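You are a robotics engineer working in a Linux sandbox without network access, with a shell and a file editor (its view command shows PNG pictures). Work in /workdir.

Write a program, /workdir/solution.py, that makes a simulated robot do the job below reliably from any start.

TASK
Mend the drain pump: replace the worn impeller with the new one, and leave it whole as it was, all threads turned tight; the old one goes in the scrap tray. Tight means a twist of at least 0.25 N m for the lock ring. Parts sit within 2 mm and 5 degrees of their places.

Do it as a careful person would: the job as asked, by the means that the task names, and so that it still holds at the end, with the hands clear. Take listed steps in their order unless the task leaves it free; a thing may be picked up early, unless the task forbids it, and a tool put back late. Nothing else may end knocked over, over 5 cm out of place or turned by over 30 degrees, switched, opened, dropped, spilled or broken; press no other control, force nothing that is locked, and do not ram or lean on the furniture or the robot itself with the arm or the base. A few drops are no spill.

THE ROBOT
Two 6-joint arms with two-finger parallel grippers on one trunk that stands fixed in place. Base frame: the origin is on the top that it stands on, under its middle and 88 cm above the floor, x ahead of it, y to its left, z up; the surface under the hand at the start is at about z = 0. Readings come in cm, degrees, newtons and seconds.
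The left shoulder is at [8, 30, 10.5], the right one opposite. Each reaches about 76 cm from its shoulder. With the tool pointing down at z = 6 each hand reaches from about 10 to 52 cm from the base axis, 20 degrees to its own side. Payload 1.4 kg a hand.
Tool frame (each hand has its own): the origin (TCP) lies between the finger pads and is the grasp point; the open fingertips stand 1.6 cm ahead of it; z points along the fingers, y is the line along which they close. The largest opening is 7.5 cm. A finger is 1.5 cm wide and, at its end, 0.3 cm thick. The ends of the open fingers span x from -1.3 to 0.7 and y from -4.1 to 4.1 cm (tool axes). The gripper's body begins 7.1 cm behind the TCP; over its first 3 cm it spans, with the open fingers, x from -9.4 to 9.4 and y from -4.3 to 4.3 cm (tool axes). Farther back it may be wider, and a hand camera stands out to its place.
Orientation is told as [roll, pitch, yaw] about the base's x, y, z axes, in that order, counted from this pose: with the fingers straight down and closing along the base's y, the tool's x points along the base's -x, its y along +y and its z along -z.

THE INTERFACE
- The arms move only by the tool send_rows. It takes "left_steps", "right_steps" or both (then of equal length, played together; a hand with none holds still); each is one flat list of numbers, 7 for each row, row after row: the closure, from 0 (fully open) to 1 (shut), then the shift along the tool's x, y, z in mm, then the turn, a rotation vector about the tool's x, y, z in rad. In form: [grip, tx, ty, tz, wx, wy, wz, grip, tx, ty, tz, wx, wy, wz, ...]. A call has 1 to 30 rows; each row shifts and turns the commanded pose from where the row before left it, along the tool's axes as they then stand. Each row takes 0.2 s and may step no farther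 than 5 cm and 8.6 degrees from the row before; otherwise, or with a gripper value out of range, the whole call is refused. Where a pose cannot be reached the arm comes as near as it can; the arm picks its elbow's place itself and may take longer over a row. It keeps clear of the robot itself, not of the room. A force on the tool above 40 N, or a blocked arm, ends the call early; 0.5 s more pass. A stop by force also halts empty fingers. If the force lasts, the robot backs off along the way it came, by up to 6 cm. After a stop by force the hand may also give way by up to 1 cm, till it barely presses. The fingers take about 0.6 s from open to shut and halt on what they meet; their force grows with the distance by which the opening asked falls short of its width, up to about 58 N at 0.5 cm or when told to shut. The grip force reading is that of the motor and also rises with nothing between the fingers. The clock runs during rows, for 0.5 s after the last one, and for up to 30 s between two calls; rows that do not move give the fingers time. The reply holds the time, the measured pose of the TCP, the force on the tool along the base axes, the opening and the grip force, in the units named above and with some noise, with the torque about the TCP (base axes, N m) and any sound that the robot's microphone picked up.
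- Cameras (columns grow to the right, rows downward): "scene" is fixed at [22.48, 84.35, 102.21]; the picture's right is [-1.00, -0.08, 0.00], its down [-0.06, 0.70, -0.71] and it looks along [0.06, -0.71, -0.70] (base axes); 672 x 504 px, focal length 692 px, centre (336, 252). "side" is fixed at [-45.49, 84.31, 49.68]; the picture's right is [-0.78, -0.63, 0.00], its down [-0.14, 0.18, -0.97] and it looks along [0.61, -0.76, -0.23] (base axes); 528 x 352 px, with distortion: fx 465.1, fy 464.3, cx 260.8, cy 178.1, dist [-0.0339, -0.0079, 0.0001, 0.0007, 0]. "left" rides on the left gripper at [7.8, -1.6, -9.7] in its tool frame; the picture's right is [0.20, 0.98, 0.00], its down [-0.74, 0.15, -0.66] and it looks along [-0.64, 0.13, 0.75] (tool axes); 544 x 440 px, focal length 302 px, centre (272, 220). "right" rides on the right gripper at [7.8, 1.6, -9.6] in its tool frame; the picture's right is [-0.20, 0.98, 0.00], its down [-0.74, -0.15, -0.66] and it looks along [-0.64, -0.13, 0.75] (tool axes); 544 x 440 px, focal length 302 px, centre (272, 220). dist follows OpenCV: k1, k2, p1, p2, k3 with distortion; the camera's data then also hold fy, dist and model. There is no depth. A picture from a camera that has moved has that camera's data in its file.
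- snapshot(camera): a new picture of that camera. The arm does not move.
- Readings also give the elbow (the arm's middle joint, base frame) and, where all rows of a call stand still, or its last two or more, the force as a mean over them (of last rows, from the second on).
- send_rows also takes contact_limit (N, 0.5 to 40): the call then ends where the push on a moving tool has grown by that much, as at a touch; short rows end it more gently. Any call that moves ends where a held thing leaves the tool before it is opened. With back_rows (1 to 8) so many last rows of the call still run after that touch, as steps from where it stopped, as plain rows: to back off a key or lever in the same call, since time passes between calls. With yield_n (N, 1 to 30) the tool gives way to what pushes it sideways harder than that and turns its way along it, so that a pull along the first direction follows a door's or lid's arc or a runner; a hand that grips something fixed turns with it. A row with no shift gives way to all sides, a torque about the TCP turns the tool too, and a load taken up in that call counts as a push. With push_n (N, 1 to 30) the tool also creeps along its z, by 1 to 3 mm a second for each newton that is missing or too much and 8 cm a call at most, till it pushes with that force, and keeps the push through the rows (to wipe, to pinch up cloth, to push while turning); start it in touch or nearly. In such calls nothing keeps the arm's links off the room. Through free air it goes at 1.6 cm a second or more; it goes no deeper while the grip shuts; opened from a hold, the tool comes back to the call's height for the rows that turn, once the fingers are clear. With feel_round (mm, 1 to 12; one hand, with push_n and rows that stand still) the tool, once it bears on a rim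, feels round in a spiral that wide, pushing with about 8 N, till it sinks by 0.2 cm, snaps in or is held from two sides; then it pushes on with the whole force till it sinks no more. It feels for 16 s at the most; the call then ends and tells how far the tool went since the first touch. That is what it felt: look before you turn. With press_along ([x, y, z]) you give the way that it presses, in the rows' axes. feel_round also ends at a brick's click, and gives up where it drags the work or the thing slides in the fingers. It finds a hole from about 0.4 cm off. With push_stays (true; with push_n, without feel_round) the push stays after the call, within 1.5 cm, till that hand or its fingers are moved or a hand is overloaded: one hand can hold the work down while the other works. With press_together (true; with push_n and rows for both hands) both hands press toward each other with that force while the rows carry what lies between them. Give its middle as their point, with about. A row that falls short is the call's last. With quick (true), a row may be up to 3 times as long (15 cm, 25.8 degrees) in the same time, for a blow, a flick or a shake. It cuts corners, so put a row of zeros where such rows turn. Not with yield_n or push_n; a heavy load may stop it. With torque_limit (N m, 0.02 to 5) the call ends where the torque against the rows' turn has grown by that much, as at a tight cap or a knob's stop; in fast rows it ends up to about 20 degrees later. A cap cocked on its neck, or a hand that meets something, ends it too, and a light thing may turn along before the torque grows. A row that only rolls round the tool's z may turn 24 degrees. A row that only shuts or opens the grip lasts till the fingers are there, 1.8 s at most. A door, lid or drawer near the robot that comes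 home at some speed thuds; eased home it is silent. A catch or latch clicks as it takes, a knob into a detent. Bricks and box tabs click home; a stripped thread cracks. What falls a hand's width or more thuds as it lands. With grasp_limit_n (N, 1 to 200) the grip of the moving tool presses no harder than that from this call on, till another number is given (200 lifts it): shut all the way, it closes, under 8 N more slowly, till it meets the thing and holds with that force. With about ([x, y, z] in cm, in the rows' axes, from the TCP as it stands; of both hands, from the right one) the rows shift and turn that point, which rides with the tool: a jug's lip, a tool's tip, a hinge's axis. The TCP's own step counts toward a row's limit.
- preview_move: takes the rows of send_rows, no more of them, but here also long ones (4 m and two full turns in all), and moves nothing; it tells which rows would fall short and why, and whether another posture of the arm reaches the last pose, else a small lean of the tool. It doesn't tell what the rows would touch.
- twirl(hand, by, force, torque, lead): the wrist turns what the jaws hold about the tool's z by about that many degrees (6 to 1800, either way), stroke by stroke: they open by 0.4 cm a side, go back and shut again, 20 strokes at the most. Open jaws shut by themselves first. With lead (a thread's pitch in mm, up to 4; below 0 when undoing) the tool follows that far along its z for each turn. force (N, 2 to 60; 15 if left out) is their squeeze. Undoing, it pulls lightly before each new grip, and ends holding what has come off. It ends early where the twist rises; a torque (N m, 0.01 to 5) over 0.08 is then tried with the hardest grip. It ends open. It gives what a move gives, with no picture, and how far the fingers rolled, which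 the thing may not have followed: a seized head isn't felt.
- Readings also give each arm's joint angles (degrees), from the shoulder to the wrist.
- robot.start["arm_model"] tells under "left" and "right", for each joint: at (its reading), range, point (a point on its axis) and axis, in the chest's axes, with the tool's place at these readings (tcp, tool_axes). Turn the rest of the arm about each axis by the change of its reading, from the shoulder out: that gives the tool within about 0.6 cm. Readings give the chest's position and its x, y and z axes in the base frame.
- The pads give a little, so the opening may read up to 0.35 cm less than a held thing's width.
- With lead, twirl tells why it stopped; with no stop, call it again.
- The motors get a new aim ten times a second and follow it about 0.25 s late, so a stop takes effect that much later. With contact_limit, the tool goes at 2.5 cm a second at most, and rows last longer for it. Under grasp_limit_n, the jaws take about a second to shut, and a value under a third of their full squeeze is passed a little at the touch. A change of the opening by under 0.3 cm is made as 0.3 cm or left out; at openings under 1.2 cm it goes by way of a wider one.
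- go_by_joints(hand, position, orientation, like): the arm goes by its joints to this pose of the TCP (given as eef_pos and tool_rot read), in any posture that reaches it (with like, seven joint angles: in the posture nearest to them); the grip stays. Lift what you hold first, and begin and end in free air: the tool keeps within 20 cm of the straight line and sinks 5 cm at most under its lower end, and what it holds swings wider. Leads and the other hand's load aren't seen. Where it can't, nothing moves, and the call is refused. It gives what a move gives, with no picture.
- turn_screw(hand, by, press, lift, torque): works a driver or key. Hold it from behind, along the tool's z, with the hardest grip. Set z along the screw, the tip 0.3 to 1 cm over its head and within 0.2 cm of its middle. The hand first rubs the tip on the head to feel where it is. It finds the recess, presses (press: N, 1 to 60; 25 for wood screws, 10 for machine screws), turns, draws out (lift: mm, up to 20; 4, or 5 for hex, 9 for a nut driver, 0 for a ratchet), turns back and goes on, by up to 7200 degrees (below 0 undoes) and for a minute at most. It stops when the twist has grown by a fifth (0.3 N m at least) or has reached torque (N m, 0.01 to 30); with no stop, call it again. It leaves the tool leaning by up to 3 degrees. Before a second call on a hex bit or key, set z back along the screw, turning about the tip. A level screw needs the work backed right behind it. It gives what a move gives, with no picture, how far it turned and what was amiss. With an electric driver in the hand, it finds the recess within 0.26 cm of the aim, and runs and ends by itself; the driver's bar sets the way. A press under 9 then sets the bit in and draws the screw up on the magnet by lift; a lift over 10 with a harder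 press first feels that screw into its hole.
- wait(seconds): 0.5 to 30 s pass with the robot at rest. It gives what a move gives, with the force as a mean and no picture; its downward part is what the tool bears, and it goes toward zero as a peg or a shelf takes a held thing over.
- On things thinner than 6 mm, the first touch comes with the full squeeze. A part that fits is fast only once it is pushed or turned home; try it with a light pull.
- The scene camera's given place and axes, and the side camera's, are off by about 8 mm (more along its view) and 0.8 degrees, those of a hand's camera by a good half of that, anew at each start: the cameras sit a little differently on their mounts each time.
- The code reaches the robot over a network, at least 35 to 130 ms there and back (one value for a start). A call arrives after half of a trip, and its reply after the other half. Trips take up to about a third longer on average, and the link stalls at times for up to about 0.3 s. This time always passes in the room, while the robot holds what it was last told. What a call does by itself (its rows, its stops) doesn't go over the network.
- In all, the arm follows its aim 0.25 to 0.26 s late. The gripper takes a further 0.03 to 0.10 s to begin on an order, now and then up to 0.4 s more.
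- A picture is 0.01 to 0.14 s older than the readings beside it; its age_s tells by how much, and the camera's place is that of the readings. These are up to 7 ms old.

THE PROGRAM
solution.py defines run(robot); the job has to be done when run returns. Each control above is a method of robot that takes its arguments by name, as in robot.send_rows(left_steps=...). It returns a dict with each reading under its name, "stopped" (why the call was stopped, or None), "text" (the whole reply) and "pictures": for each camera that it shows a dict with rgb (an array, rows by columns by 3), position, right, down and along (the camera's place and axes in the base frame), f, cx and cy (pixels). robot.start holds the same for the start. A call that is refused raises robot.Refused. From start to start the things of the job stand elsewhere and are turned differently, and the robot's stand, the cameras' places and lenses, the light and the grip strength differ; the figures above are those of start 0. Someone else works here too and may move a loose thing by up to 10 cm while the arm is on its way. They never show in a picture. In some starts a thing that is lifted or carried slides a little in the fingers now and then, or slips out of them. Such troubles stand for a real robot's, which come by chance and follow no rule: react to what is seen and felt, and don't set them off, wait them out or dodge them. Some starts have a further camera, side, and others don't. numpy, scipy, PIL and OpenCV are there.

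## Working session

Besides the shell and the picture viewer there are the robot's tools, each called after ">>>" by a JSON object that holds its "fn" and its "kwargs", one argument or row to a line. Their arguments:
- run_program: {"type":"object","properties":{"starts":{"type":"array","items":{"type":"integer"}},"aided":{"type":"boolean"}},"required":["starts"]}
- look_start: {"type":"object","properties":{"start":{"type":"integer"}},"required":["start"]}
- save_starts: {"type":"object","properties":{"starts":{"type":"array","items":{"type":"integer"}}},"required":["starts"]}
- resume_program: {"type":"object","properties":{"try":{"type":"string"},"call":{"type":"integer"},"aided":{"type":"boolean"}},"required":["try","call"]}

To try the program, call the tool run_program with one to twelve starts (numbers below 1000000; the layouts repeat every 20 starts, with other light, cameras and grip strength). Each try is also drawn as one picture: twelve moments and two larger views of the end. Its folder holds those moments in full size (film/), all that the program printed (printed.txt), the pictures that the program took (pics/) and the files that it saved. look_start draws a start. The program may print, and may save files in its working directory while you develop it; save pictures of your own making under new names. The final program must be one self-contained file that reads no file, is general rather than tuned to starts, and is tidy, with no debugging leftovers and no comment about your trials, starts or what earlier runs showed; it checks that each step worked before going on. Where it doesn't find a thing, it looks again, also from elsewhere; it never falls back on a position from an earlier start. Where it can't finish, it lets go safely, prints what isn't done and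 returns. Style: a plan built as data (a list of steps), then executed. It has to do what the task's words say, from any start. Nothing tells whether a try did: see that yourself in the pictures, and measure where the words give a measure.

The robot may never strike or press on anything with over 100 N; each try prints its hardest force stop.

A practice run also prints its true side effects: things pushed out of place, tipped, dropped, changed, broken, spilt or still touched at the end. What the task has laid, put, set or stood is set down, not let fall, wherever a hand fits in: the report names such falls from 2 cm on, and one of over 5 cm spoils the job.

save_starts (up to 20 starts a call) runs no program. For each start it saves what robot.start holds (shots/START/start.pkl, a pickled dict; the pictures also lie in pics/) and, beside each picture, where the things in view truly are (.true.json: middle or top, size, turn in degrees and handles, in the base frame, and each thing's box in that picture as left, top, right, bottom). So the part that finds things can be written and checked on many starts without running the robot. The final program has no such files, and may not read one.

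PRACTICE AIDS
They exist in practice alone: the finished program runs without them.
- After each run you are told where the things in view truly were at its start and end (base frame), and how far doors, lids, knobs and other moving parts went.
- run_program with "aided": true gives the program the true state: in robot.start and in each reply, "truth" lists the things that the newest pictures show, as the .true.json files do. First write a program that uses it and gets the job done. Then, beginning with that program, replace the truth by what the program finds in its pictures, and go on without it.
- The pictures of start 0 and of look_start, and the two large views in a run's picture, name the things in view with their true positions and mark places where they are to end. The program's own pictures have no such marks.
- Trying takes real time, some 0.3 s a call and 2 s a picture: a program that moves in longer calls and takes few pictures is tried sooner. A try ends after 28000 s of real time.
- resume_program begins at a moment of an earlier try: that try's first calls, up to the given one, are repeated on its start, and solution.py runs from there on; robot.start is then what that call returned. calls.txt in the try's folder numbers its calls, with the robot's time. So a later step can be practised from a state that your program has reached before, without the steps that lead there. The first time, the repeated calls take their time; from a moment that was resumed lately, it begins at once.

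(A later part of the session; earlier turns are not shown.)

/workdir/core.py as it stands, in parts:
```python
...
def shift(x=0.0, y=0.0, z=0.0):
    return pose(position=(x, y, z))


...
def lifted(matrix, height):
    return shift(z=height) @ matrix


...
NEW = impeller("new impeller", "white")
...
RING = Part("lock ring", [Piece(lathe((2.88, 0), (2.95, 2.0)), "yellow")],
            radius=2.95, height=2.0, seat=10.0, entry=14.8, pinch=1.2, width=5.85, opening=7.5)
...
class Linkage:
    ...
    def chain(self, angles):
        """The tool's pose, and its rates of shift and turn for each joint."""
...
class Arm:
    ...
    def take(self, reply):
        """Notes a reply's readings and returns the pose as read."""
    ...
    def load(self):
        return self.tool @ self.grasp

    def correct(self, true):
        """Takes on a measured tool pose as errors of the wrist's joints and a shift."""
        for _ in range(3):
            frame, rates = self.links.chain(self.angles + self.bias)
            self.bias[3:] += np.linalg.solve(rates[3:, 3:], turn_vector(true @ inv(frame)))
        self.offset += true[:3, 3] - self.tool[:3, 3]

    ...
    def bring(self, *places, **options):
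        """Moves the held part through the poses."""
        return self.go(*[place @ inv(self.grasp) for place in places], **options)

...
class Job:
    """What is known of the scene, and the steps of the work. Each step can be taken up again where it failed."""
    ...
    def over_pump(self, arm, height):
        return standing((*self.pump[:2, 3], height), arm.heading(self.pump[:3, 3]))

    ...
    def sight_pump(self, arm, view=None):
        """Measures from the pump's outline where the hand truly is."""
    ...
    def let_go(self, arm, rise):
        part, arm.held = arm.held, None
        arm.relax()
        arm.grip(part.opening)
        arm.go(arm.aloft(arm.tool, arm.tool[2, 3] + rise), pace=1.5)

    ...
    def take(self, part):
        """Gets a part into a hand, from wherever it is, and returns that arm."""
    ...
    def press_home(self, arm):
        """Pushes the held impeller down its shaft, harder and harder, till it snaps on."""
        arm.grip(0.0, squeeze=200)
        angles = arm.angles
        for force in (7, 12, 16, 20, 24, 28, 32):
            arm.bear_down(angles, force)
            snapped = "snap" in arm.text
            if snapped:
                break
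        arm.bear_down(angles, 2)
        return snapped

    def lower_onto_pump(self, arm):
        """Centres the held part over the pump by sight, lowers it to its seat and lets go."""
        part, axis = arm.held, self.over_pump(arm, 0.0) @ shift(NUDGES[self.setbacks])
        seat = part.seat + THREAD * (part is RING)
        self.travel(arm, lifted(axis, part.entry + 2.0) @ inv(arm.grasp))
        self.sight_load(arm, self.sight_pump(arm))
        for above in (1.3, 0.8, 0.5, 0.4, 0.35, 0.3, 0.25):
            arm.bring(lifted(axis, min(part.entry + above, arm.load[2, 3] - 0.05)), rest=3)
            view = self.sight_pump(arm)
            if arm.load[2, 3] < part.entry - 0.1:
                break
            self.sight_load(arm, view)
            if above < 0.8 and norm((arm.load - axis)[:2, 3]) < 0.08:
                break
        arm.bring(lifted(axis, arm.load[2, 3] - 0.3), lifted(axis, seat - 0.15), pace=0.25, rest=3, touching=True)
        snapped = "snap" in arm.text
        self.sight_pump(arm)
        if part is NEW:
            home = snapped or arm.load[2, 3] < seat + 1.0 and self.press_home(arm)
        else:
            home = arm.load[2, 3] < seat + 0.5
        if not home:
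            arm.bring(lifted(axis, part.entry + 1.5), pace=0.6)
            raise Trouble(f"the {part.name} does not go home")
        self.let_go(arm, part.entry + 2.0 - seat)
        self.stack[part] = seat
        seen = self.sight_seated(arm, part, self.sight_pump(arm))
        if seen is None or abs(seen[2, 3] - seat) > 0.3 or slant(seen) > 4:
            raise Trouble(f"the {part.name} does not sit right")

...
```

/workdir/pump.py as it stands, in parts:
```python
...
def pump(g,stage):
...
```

```bash
cd /workdir; python t31.py T 035 037 | cut -c1-140; python t31.py C 035 037| cut -c1-140; K=X python err.py 035 037
```

```text
035_start1040   aligned [-0.04  0.05] [0. 0.] down [-0.1  0.  11.6  0. ] C [-7.9 12.   2.7  0. ] est z 10.24 [2.8, 1.3, 3.3]
035_start11046  aligned [-0.    0.04] [0. 0.] down [ 0.   0.  11.6  1. ] C [-8.9 11.6  2.7  0. ] est z 10.29 [3.3, 2.4, 3.7]
035_start12052  aligned [-0.03 -0.04] [ 0.  -0.1] down [ 0.  -0.1 11.6  0. ] C [-9.2 11.6  2.7  0. ] est z 10.24 [2.6, 2.9, 3.4]
035_start13053  aligned [ 0.02 -0.  ] [0.1 0. ] down [ 0.   0.  11.7  1. ] C [ -9.5 -10.9   2.7   0. ] est z 10.33 [1.7, 2.5, 2.0]
035_start14054  aligned [ 0.03 -0.05] [ 0.  -0.1] down [ 0.1  0.  11.9  0. ] C [ -8.9 -12.    2.7   0. ] est z 10.42 [1.8, 1.1, 1.1]
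035_start15055  aligned [0.05 0.01] [0. 0.] down [-0.1  0.  11.6  0. ] C [ -9.6 -10.9   2.7   0. ] est z 10.24 [2.5, 2.0, 3.8]
035_start16056  aligned [ 0.   -0.07] [ 0.1 -0.1] down [ 0.1  0.  11.6  0. ] C [-8.6 11.9  2.7  0. ] est z 10.26 [2.7, 1.7, 3.5]
035_start17057  aligned [ 0.07 -0.  ] [0.1 0. ] down [ 0.  -0.1 11.7  1. ] C [-8.1 12.3  2.7  0. ] est z 10.26 [4.4, 2.0, 4.5]
035_start18058  aligned [-0.01 -0.05] [ 0.  -0.1] down [ 0.  -0.1 11.7  1. ] C [-8.8 11.9  2.7  0. ] est z 10.27 [2.9, 2.7, 3.4]
035_start19059  aligned [0.02 0.08] [0.  0.1] down [ 0.   0.  11.6  0. ] C [ -9.3 -11.4   2.7   0. ] est z 10.26 [2.4, 2.6, 2.6]
035_start2041   aligned [ 0.02 -0.06] [ 0.  -0.1] down [ 0.  -0.1 11.6  0. ] C [-8.1 11.6  2.7  0. ] est z 10.24 [3.1, 1.3, 3.5]
035_start5044   aligned [-0.08  0.02] [-0.1  0. ] down [-0.1  0.  11.6  0. ] C [ -8.7 -11.5   2.7   0. ] est z 10.26 [3.2, 2.7, 3.9]
037_start20060  aligned [ 0.01 -0.05] [ 0.  -0.1] down [ 0.   0.  11.6  0. ] C [-7.5 12.   2.7  0. ] est z 10.25 [0.6, 1.3, 3.8]
037_start21061  aligned [ 0.02 -0.07] [ 0.  -0.1] down [ 0.   0.  11.7  0. ] C [-8.1 11.7  2.7  0. ] est z 10.35 [0.4, 0.3, 1.1]
037_start22062  aligned [-0.01  0.05] [0.  0.1] down [ 0.1  0.1 11.6  0. ] C [ -9.5 -11.5   2.7   0. ] est z 10.22 [2.6, 2.9, 1.8]
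037_start23063  aligned [-0.01  0.02] [0. 0.] down [ 0.   0.  11.6  0. ] C [ -9.2 -11.4   2.7   0. ] est z 10.27 [3.0, 2.9, 2.5]
037_start24064  aligned [-0.04  0.05] [-0.1  0. ] down [ 0.  -0.1 11.6  0. ] C [ -8.6 -11.2   2.7   0. ] est z 10.24 [2.5, 3.3, 3.8]
037_start25065  aligned [0.03 0.06] [0. 0.] down [ 0.   0.  11.8  1. ] C [-9.6 11.4  2.7  0. ] est z 10.33 [2.2, 2.6, 1.2]
037_start26066  aligned [-0.06  0.04] [0. 0.] down [-0.1  0.  11.6  0. ] C [-8.8 11.7  2.7  0. ] est z 10.24 [1.7, 3.4, 3.5]
037_start27067  aligned [-0.01 -0.01] [0. 0.] down [ 0.  -0.1 11.6  0. ] C [ -9.5 -11.3   2.7   0. ] est z 10.23 [2.3, 2.5, 2.0]
037_start28068  aligned [0.05 0.05] [0.1 0. ] down [ 0.  -0.1 11.6  1. ] C [ 10.2 -10.2   2.7   0. ] est z 10.27 [1.0, 1.4, 3.7]
037_start30070  aligned [-0.03 -0.05] [0. 0.] down [ 0.   0.  11.6  0. ] C [ -9.3 -10.7   2.7   0. ] est z 10.22 [3.6, 3.5, 1.7]
037_start31071  aligned [-0.04  0.02] [0. 0.] down [ 0.   0.  11.6  0. ] C [ -1.  -24.    2.7   0. ] est z 10.27 [1.2, 3.0, 2.4]
035_start1040   aligned [0.1  0.12] [-0.1  0. ] down [-0.1  0.  13.   1. ] C [-0.1  0.  13.   1. ] est z 11.07 [2.7, 2.9, 1.3]
035_start11046  aligned [0.02 0.03] [-0.2  0. ] down [-0.1 -0.1 13.1  1. ] C [-0.1 -0.1 13.1  1. ] est z 11.20 [2.2, 1.8, 1.5]
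035_start12052  aligned [-0.   -0.02] [-0.1 -0.2] down [-0.1 -0.2 13.   2. ] C [-0.1 -0.2 13.   2. ] est z 11.19 [2.7, 2.9, 2.0]
035_start13053  aligned [0.15 0.07] [0.1 0. ] down [ 0.1  0.  13.   1. ] C [ 0.1  0.  13.   1. ] est z 11.16 [3.3, 3.0, 2.1]
035_start14054  aligned [ 0.04 -0.06] [ 0.  -0.1] down [ 0.  -0.1 13.   1. ] C [ 0.  -0.1 13.   1. ] est z 11.15 [3.0, 2.9, 1.5]
035_start15055  aligned [-0.04  0.01] [-0.2 -0.1] down [-0.2 -0.1 13.   1. ] C [-0.2 -0.1 13.   1. ] est z 11.15 [2.2, 2.9, 2.6]
035_start16056  aligned [ 0.05 -0.03] [ 0.1 -0.1] down [ 0.1  0.  13.   1. ] C [ 0.1  0.  13.   1. ] est z 11.15 [3.1, 3.4, 2.3]
035_start17057  aligned [-0.03  0.  ] [-0.1 -0.1] down [-0.1 -0.1 13.   1. ] C [-0.1 -0.1 13.   1. ] est z 11.17 [2.6, 3.3, 3.4]
035_start18058  aligned [0.02 0.01] [-0.1 -0.1] down [ 0.  -0.1 13.   1. ] C [ 0.  -0.1 13.   1. ] est z 11.21 [3.2, 2.4, 3.1]
035_start19059  aligned [ 0.1  -0.04] [ 0.  -0.1] down [ 0.  -0.1 13.   1. ] C [ 0.  -0.1 13.   1. ] est z 11.15 [2.3, 2.7, 2.2]
035_start2041   aligned [-0.  0.] [-0.1 -0.1] down [-0.1 -0.2 13.   1. ] C [-0.1 -0.2 13.   1. ] est z 11.23 [3.2, 2.2, 1.6]
035_start5044   aligned [0.19 0.19] [0.2 0.2] down [ 0.  0. 13.  0.] C [ 0.  0. 13.  0.] est z 11.13 [2.0, 2.3, 3.2]
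037_start20060  aligned [-0.05  0.01] [0.  0.1] down [ 0.  0. 13.  1.] C [ 0.  0. 13.  1.] est z 11.38 [2.1, 2.4, 3.2]
037_start21061  aligned [0.04 0.06] [0.1 0.1] down [ 0.1  0.  13.   0. ] C [ 0.1  0.  13.   0. ] est z 11.28 [2.6, 1.7, 2.4]
037_start23063  aligned [-0.03 -0.1 ] [ 0.  -0.1] down [ 0.  -0.1 13.   0. ] C [ 0.  -0.1 13.   0. ] est z 11.30 [1.6, 2.2, 4.6]
037_start24064  aligned [-0.02 -0.05] [0.1 0. ] down [ 0.  0. 13.  1.] C [ 0.  0. 13.  1.] est z 11.35 [1.7, 2.5, 3.9]
037_start25065  aligned [-0.15  0.02] [0.  0.1] down [ 0.  0. 13.  1.] C [ 0.  0. 13.  1.] est z 11.35 [2.8, 3.8, 4.1]
037_start26066  aligned [-0.06  0.02] [-0.1  0.1] down [-0.1  0.  13.   0. ] C [-0.1  0.  13.   0. ] est z 11.26 [3.0, 3.1, 3.4]
037_start27067  aligned [ 0.05 -0.04] [ 0.2 -0.1] down [ 0.  -0.2 13.   0. ] C [ 0.  -0.2 13.   0. ] est z 11.32 [3.1, 3.3, 3.1]
037_start28068  aligned [0.05 0.02] [0.1 0. ] down [ 0.  -0.1 13.   1. ] C [ 0.  -0.1 13.   1. ] est z 11.37 [2.7, 2.8, 3.8]
037_start30070  aligned [ 0.04 -0.05] [0.1 0. ] down [ 0.  -0.1 13.   0. ] C [ 0.  -0.1 13.   0. ] est z 11.22 [3.7, 2.0, 4.2]
037_start31071  aligned [0.02 0.05] [0.1 0.1] down [ 0.1  0.1 13.   0. ] C [ 0.1  0.1 13.   0. ] est z 11.34 [1.7, 2.1, 4.3]
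('C', 'r') 22 mean [-0.04 -0.02 -0.03 11.12] sd [0.1  0.05 0.09 2.18]
('N', 'l') 22 mean [ 0.06  0.01 -0.03 18.05] sd [0.08 0.02 0.05 4.7 ]
('N', 'r') 1 mean [0.05 0.02 0.02 9.7 ] sd [0. 0. 0. 0.]
('R', 'r') 22 mean [-0.08 -0.01 -0.01 11.53] sd [0.11 0.05 0.05 1.27]
('T', 'r') 23 mean [-0.01 -0.01  0.04  9.86] sd [0.03 0.02 0.02 1.72]
```

```bash
cd /workdir; python - <<'E'
s=open('core.py').read()
s=s.replace('''        snapped = "snap" in arm.text
        self.sight_pump(arm)
        if part is NEW:
            home = snapped or arm.load[2, 3] < seat + 1.0 and self.press_home(arm)
        else:
            home = arm.load[2, 3] < seat + 0.5
''','''        snapped = "snap" in arm.text
        if part is RING:
            self.jiggle(arm, lifted(axis, seat - 0.4))
        self.sight_pump(arm)
        if part is NEW:
            home = snapped or arm.load[2, 3] < seat + 1.0 and self.press_home(arm)
        else:
            home = arm.load[2, 3] < seat + (0.18 + 0.08 * self.setbacks if part is RING else 0.5)
''')
s=s.replace('''    def lower_onto_pump(self, arm):''','''    def jiggle(self, arm, place):
        """Circles the held part lightly round a place, so that it slips off any rim that it has caught on."""
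        circle = [place @ shift(0.25 * math.cos(angle), 0.25 * math.sin(angle)) for angle in np.arange(0, 12.6, 0.6)]
        arm.bring(*circle, place, pace=0.25, rest=3, touching=True)

    def lower_onto_pump(self, arm):''')
open('core.py','w').write(s)
E
cat > s_jig.py <<'E'
import pickle
arm=job.right
d=pickle.load(open('/workdir/runs/'+CFG['ckpt'].split('/')[0]+'/fits/%03d.pkl'%(CFG['call']+1),'rb'))
J=[j for j in pickle.load(open('/workdir/runs/'+CFG['ckpt'].split('/')[0]+'/joints.pkl','rb')) if j['n']==CFG['call']][0]
p=pickle.load(open('/workdir/runs/'+CFG['ckpt'].split('/')[0]+'/fits/%03d.pkl'%(CFG['call']-1),'rb'))
if not hasattr(arm,'gains'): arm.gains=np.ones(3)
arm.angles=J['end'];arm.take(px.start);arm.command=arm.links.chain(J['c1'])[0];arm.friction.state=J['state']
arm.angles=J['first'];arm.correct(max(p['fits'][:1],key=lambda f:f[-1].support) and job.pump@np.linalg.inv(p['fits'][0][-1].pose)@arm.mount);arm.angles=J['end']
arm.held=c.RING;arm.opening=0;arm.squeeze=30;arm.resting=False;job.places.pop(c.RING);job.setbacks=0
arm.grasp=np.linalg.inv(arm.mount)@p['fits'][-1][-1].pose
axis=job.over_pump(arm,0.);seat=10.6
log('before',arm.load[:3,3]-job.pump[:3,3])
job.jiggle(arm,c.lifted(axis,seat-.4));job.sight_pump(arm);print('after',arm.load[:3,3]-job.pump[:3,3],px.prev['R'],px.prev['C'],px.prev['T'],arm.force)
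job.let_go(arm,c.RING.entry+2-seat);print(px.prev['R'],px.prev['C'],px.prev['T'])
E
echo '{"ckpt":"037_start27067/ck12_267.pkl","call":299,"script":"s_jig.py"}' > devcfg.json
for r in 034_start4043 034_start7047 034_start9050 035_start19059 035_start17057; do echo $r $(ls runs/$r/ck12*) $(awk '/^== 12/{f=1} f&&/lower_onto_pump\/bring\/go n2[0-9]/{print $1}' runs/$r/log.txt); done; head -3 runs/037_start27067/calls.txt; ls runs/037_start27067 | head -30
```

```text
034_start4043 runs/034_start4043/ck12_273.pkl #297
034_start7047 runs/034_start7047/ck12_249.pkl #277
034_start9050 runs/034_start9050/ck12_263.pkl #291
035_start19059 runs/035_start19059/ck12_298.pkl #326
035_start17057 runs/035_start17057/ck12_266.pkl #286
1 4.2 s send_rows
2 4.2 s snapshot
3 4.5 s snapshot
calls.txt
ck00_0.pkl
ck01_3.pkl
ck02_5.pkl
ck03_9.pkl
ck04_11.pkl
ck05_76.pkl
ck06_101.pkl
ck07_122.pkl
ck08_147.pkl
ck09_169.pkl
ck10_208.pkl
ck11_240.pkl
ck12_267.pkl
film
film.png
fits
joints.pkl
log.txt
pics
printed.txt
solution.py
```

>>> {"fn": "resume_program", "kwargs": {
  "try": "037_start27067",
  "call": 299,
  "aided": true
}}

```text
start 27067: the program ran to its end; ended at 421 s after 5 calls; force stops 0; side effects: none; picture: runs/043_start27067/film.png
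truly, at the start (base frame, cm): coin trap middle [32.0, -5.0, 11.6], turned -90.0 degrees; inlet cover middle [32.0, -5.0, 13.0], turned -90.0 degrees; new impeller middle [33.0, 18.1, 2.7], turned 30.0 degrees; lock ring middle [32.0, -5.0, 11.0], turned -90.0 degrees; scrap top [39.0, -25.0, 1.3], turned -90.0 degrees; scrap tray middle [39.0, -25.0, 2.0], turned -90.0 degrees; wringer crank middle [34.5, 47.0, 14.5], turned to 0.0 degrees (shut 0.0, open 360.0); scrubbing brush middle [55.0, -35.0, 2.0], turned -165.0 degrees; wringer top roller middle [33.0, 47.0, 19.9], turned to -0.0 degrees (shut 0.0, open 360.0); crank washer crank middle [25.0, -41.0, 21.9], turned to -0.0 degrees (shut 0.0, open 360.0); drain pump middle [32.0, -5.0, 5.9], turned -90.0 degrees; pump leaflet middle [56.9, -7.0, 14.3], turned -90.0 degrees; pump board middle [33.0, -5.0, 1.0], turned -90.0 degrees; soap bar middle [58.0, -49.0, 1.7], turned -110.0 degrees; crank washer middle [25.0, -62.2, 12.0], turned 90.0 degrees
truly, at the end (base frame, cm): coin trap middle [32.0, -5.0, 11.6], turned -86.0 degrees; inlet cover middle [32.0, -5.1, 13.0], turned -87.0 degrees; new impeller middle [32.0, -5.0, 10.3], turned -30.0 degrees; lock ring middle [32.0, -5.0, 11.6], turned -55.0 degrees; scrap top [39.0, -25.0, 1.3], turned -90.0 degrees; drain pump middle [32.0, -5.0, 5.9], turned -90.0 degrees; wringer top roller middle [33.0, 47.0, 19.9], turned to -0.0 degrees (shut 0.0, open 360.0); pump board middle [33.0, -5.0, 1.0], turned -90.0 degrees; wringer crank middle [34.5, 47.0, 14.5], turned to 0.0 degrees (shut 0.0, open 360.0); pump leaflet middle [56.9, -7.0, 14.3], turned -90.0 degrees; scrap tray middle [39.0, -25.0, 2.0], turned -90.0 degrees; crank washer crank middle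 [25.0, -41.0, 21.9], turned to -0.0 degrees (shut 0.0, open 360.0); scrubbing brush middle [55.0, -35.0, 2.0], turned -165.0 degrees
truly, parts that move: wringer crank turns from 0 (shut) to 360 (open) degrees: 0 at the start, 0 to 0 on the way, 0 at the end; wringer top roller turns from 0 (shut) to 360 (open) degrees: -0 at the start, -0 to -0 on the way, -0 at the end; crank washer crank turns from 0 (shut) to 360 (open) degrees: -0 at the start, -0 to -0 on the way, -0 at the end
after [ 0.16  0.19 10.62] ((32.0, -5.0, 11.6), -55.0, 0) ((32.0, -5.1, 13.0), -87.0, 0) ((32.0, -5.0, 11.6), -86.0, 0) [3.  4.7 1.4]
((32.0, -5.0, 11.6), -55.0, 0) ((32.0, -5.1, 13.0), -87.0, 0) ((32.0, -5.0, 11.6), -86.0, 0)
done 304 22s
```

```bash
cd /workdir
echo '{"ckpt":"034_start4043/ck12_273.pkl","call":297,"script":"s_jig.py"}' > devcfg.json; grep -n "def jiggle" core.py
```

```text
979:    def jiggle(self, arm, place):
```

>>> {"fn": "resume_program", "kwargs": {
  "try": "034_start4043",
  "call": 297,
  "aided": true
}}

```text
start 4043: the program ran to its end; ended at 423 s after 0 calls; force stops 0; side effects: dp ring is still touched; picture: runs/044_start4043/film.png
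truly, at the start (base frame, cm): coin trap middle [32.0, -5.0, 11.6], turned -90.0 degrees; inlet cover middle [32.0, -5.0, 13.0], turned -90.0 degrees; new impeller middle [30.3, 11.4, 2.7], turned -39.0 degrees; lock ring middle [32.0, -5.0, 11.0], turned -90.0 degrees; scrap top [39.0, -25.0, 1.3], turned -90.0 degrees; scrap tray middle [39.0, -25.0, 2.0], turned -90.0 degrees; wringer crank middle [34.5, 47.0, 14.5], turned to 0.0 degrees (shut 0.0, open 360.0); scrubbing brush middle [55.0, -35.0, 2.0], turned -165.0 degrees; crank washer crank middle [25.0, -41.0, 21.9], turned to -0.0 degrees (shut 0.0, open 360.0); drain pump middle [32.0, -5.0, 5.9], turned -90.0 degrees; pump board middle [33.0, -5.0, 1.0], turned -90.0 degrees; soap bar middle [58.0, -49.0, 1.7], turned -110.0 degrees; pump leaflet middle [57.0, -5.0, 14.3], turned -90.0 degrees; crank washer middle [25.0, -62.2, 12.0], turned 90.0 degrees
truly, at the end (base frame, cm): inlet cover middle [32.0, -5.2, 13.0], turned -59.0 degrees; new impeller middle [32.0, -5.0, 10.3], turned -55.0 degrees; lock ring middle [32.0, -5.2, 11.8], turned -53.0 degrees; worn impeller middle [39.1, -25.3, 3.1], turned -127.0 degrees; scrap top [39.0, -25.0, 1.3], turned -90.0 degrees; drain pump middle [32.0, -5.0, 5.9], turned -90.0 degrees; pump board middle [33.0, -5.0, 1.0], turned -90.0 degrees; wringer top roller middle [33.0, 47.0, 19.9], turned to -0.0 degrees (shut 0.0, open 360.0); wringer crank middle [34.5, 47.0, 14.5], turned to 0.0 degrees (shut 0.0, open 360.0); scrap tray middle [39.0, -25.0, 2.0], turned -90.0 degrees; pump leaflet middle [57.0, -5.0, 14.3], turned -90.0 degrees; crank washer crank middle [25.0, -41.0, 21.9], turned to -0.0 degrees (shut 0.0, open 360.0); scrubbing brush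 middle [55.0, -35.0, 2.0], turned -165.0 degrees
truly, parts that move: wringer crank turns from 0 (shut) to 360 (open) degrees: 0 at the start, 0 to 0 on the way, 0 at the end; crank washer crank turns from 0 (shut) to 360 (open) degrees: -0 at the start, -0 to -0 on the way, -0 at the end; wringer top roller turns from 0 (shut) to 360 (open) degrees: -0 at the start, -0 to -0 on the way, -0 at the end
FAILED 297 FileNotFoundError(2, 'No such file or directory')
```

```bash
cd /workdir; echo '{"ckpt":"035_start19059/ck12_298.pkl","call":326,"script":"s_jig.py"}' > devcfg.json; ls runs/035_start19059/joints.pkl
```

```text
ls: cannot access 'runs/035_start19059/joints.pkl': No such file or directory
```

>>> {"fn": "resume_program", "kwargs": {
  "try": "035_start19059",
  "call": 326,
  "aided": true
}}

```text
start 19059: the program ran to its end; ended at 453 s after 0 calls; force stops 0; side effects: dp ring is still touched; picture: runs/045_start19059/film.png
truly, at the start (base frame, cm): coin trap middle [32.0, -5.0, 11.6], turned -90.0 degrees; inlet cover middle [32.0, -5.0, 13.0], turned -90.0 degrees; new impeller middle [33.3, 16.6, 2.7], turned 36.0 degrees; lock ring middle [32.0, -5.0, 11.0], turned -90.0 degrees; scrap top [39.0, -25.0, 1.3], turned -90.0 degrees; scrap tray middle [39.0, -25.0, 2.0], turned -90.0 degrees; wringer crank middle [34.5, 47.0, 14.5], turned to 0.0 degrees (shut 0.0, open 360.0); scrubbing brush middle [55.0, -35.0, 2.0], turned -165.0 degrees; wringer top roller middle [33.0, 47.0, 19.9], turned to -0.0 degrees (shut 0.0, open 360.0); crank washer crank middle [25.0, -41.0, 21.9], turned to -0.0 degrees (shut 0.0, open 360.0); drain pump middle [32.0, -5.0, 5.9], turned -90.0 degrees; pump board middle [33.0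, -5.0, 1.0], turned -90.0 degrees; soap bar middle [58.0, -49.0, 1.7], turned -110.0 degrees; pump leaflet middle [58.8, -5.8, 14.3], turned -95.0 degrees; crank washer middle [25.0, -62.2, 12.0], turned 90.0 degrees
truly, at the end (base frame, cm): inlet cover middle [31.9, -5.1, 13.0], turned -99.0 degrees; new impeller middle [32.0, -5.0, 10.3], turned 8.0 degrees; lock ring middle [31.9, -5.2, 11.8], turned -54.0 degrees; worn impeller middle [39.0, -25.1, 3.1], turned -124.0 degrees; scrap top [39.0, -25.0, 1.3], turned -90.0 degrees; drain pump middle [32.0, -5.0, 5.9], turned -90.0 degrees; pump board middle [33.0, -5.0, 1.0], turned -90.0 degrees; wringer top roller middle [33.0, 47.0, 19.9], turned to -0.0 degrees (shut 0.0, open 360.0); wringer crank middle [34.5, 47.0, 14.5], turned to 0.0 degrees (shut 0.0, open 360.0); scrap tray middle [39.0, -25.0, 2.0], turned -90.0 degrees; pump leaflet middle [58.8, -5.8, 14.3], turned -95.0 degrees; crank washer crank middle [25.0, -41.0, 21.9], turned to -0.0 degrees (shut 0.0, open 360.0); scrubbing brush middle [55.0, -35.0, 2.0], turned -165.0 degrees
truly, parts that move: wringer crank turns from 0 (shut) to 360 (open) degrees: 0 at the start, 0 to 0 on the way, 0 at the end; wringer top roller turns from 0 (shut) to 360 (open) degrees: -0 at the start, -0 to -0 on the way, -0 at the end; crank washer crank turns from 0 (shut) to 360 (open) degrees: -0 at the start, -0 to -0 on the way, -0 at the end
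FAILED 326 FileNotFoundError(2, 'No such file or directory')
```

```bash
cd /workdir; echo '{}' > devcfg.json; awk 'length>120' core.py; python -c "import core"; df -h . | tail -1
```

```text
/dev/vda        252G  9.8G   72G  13% /
```

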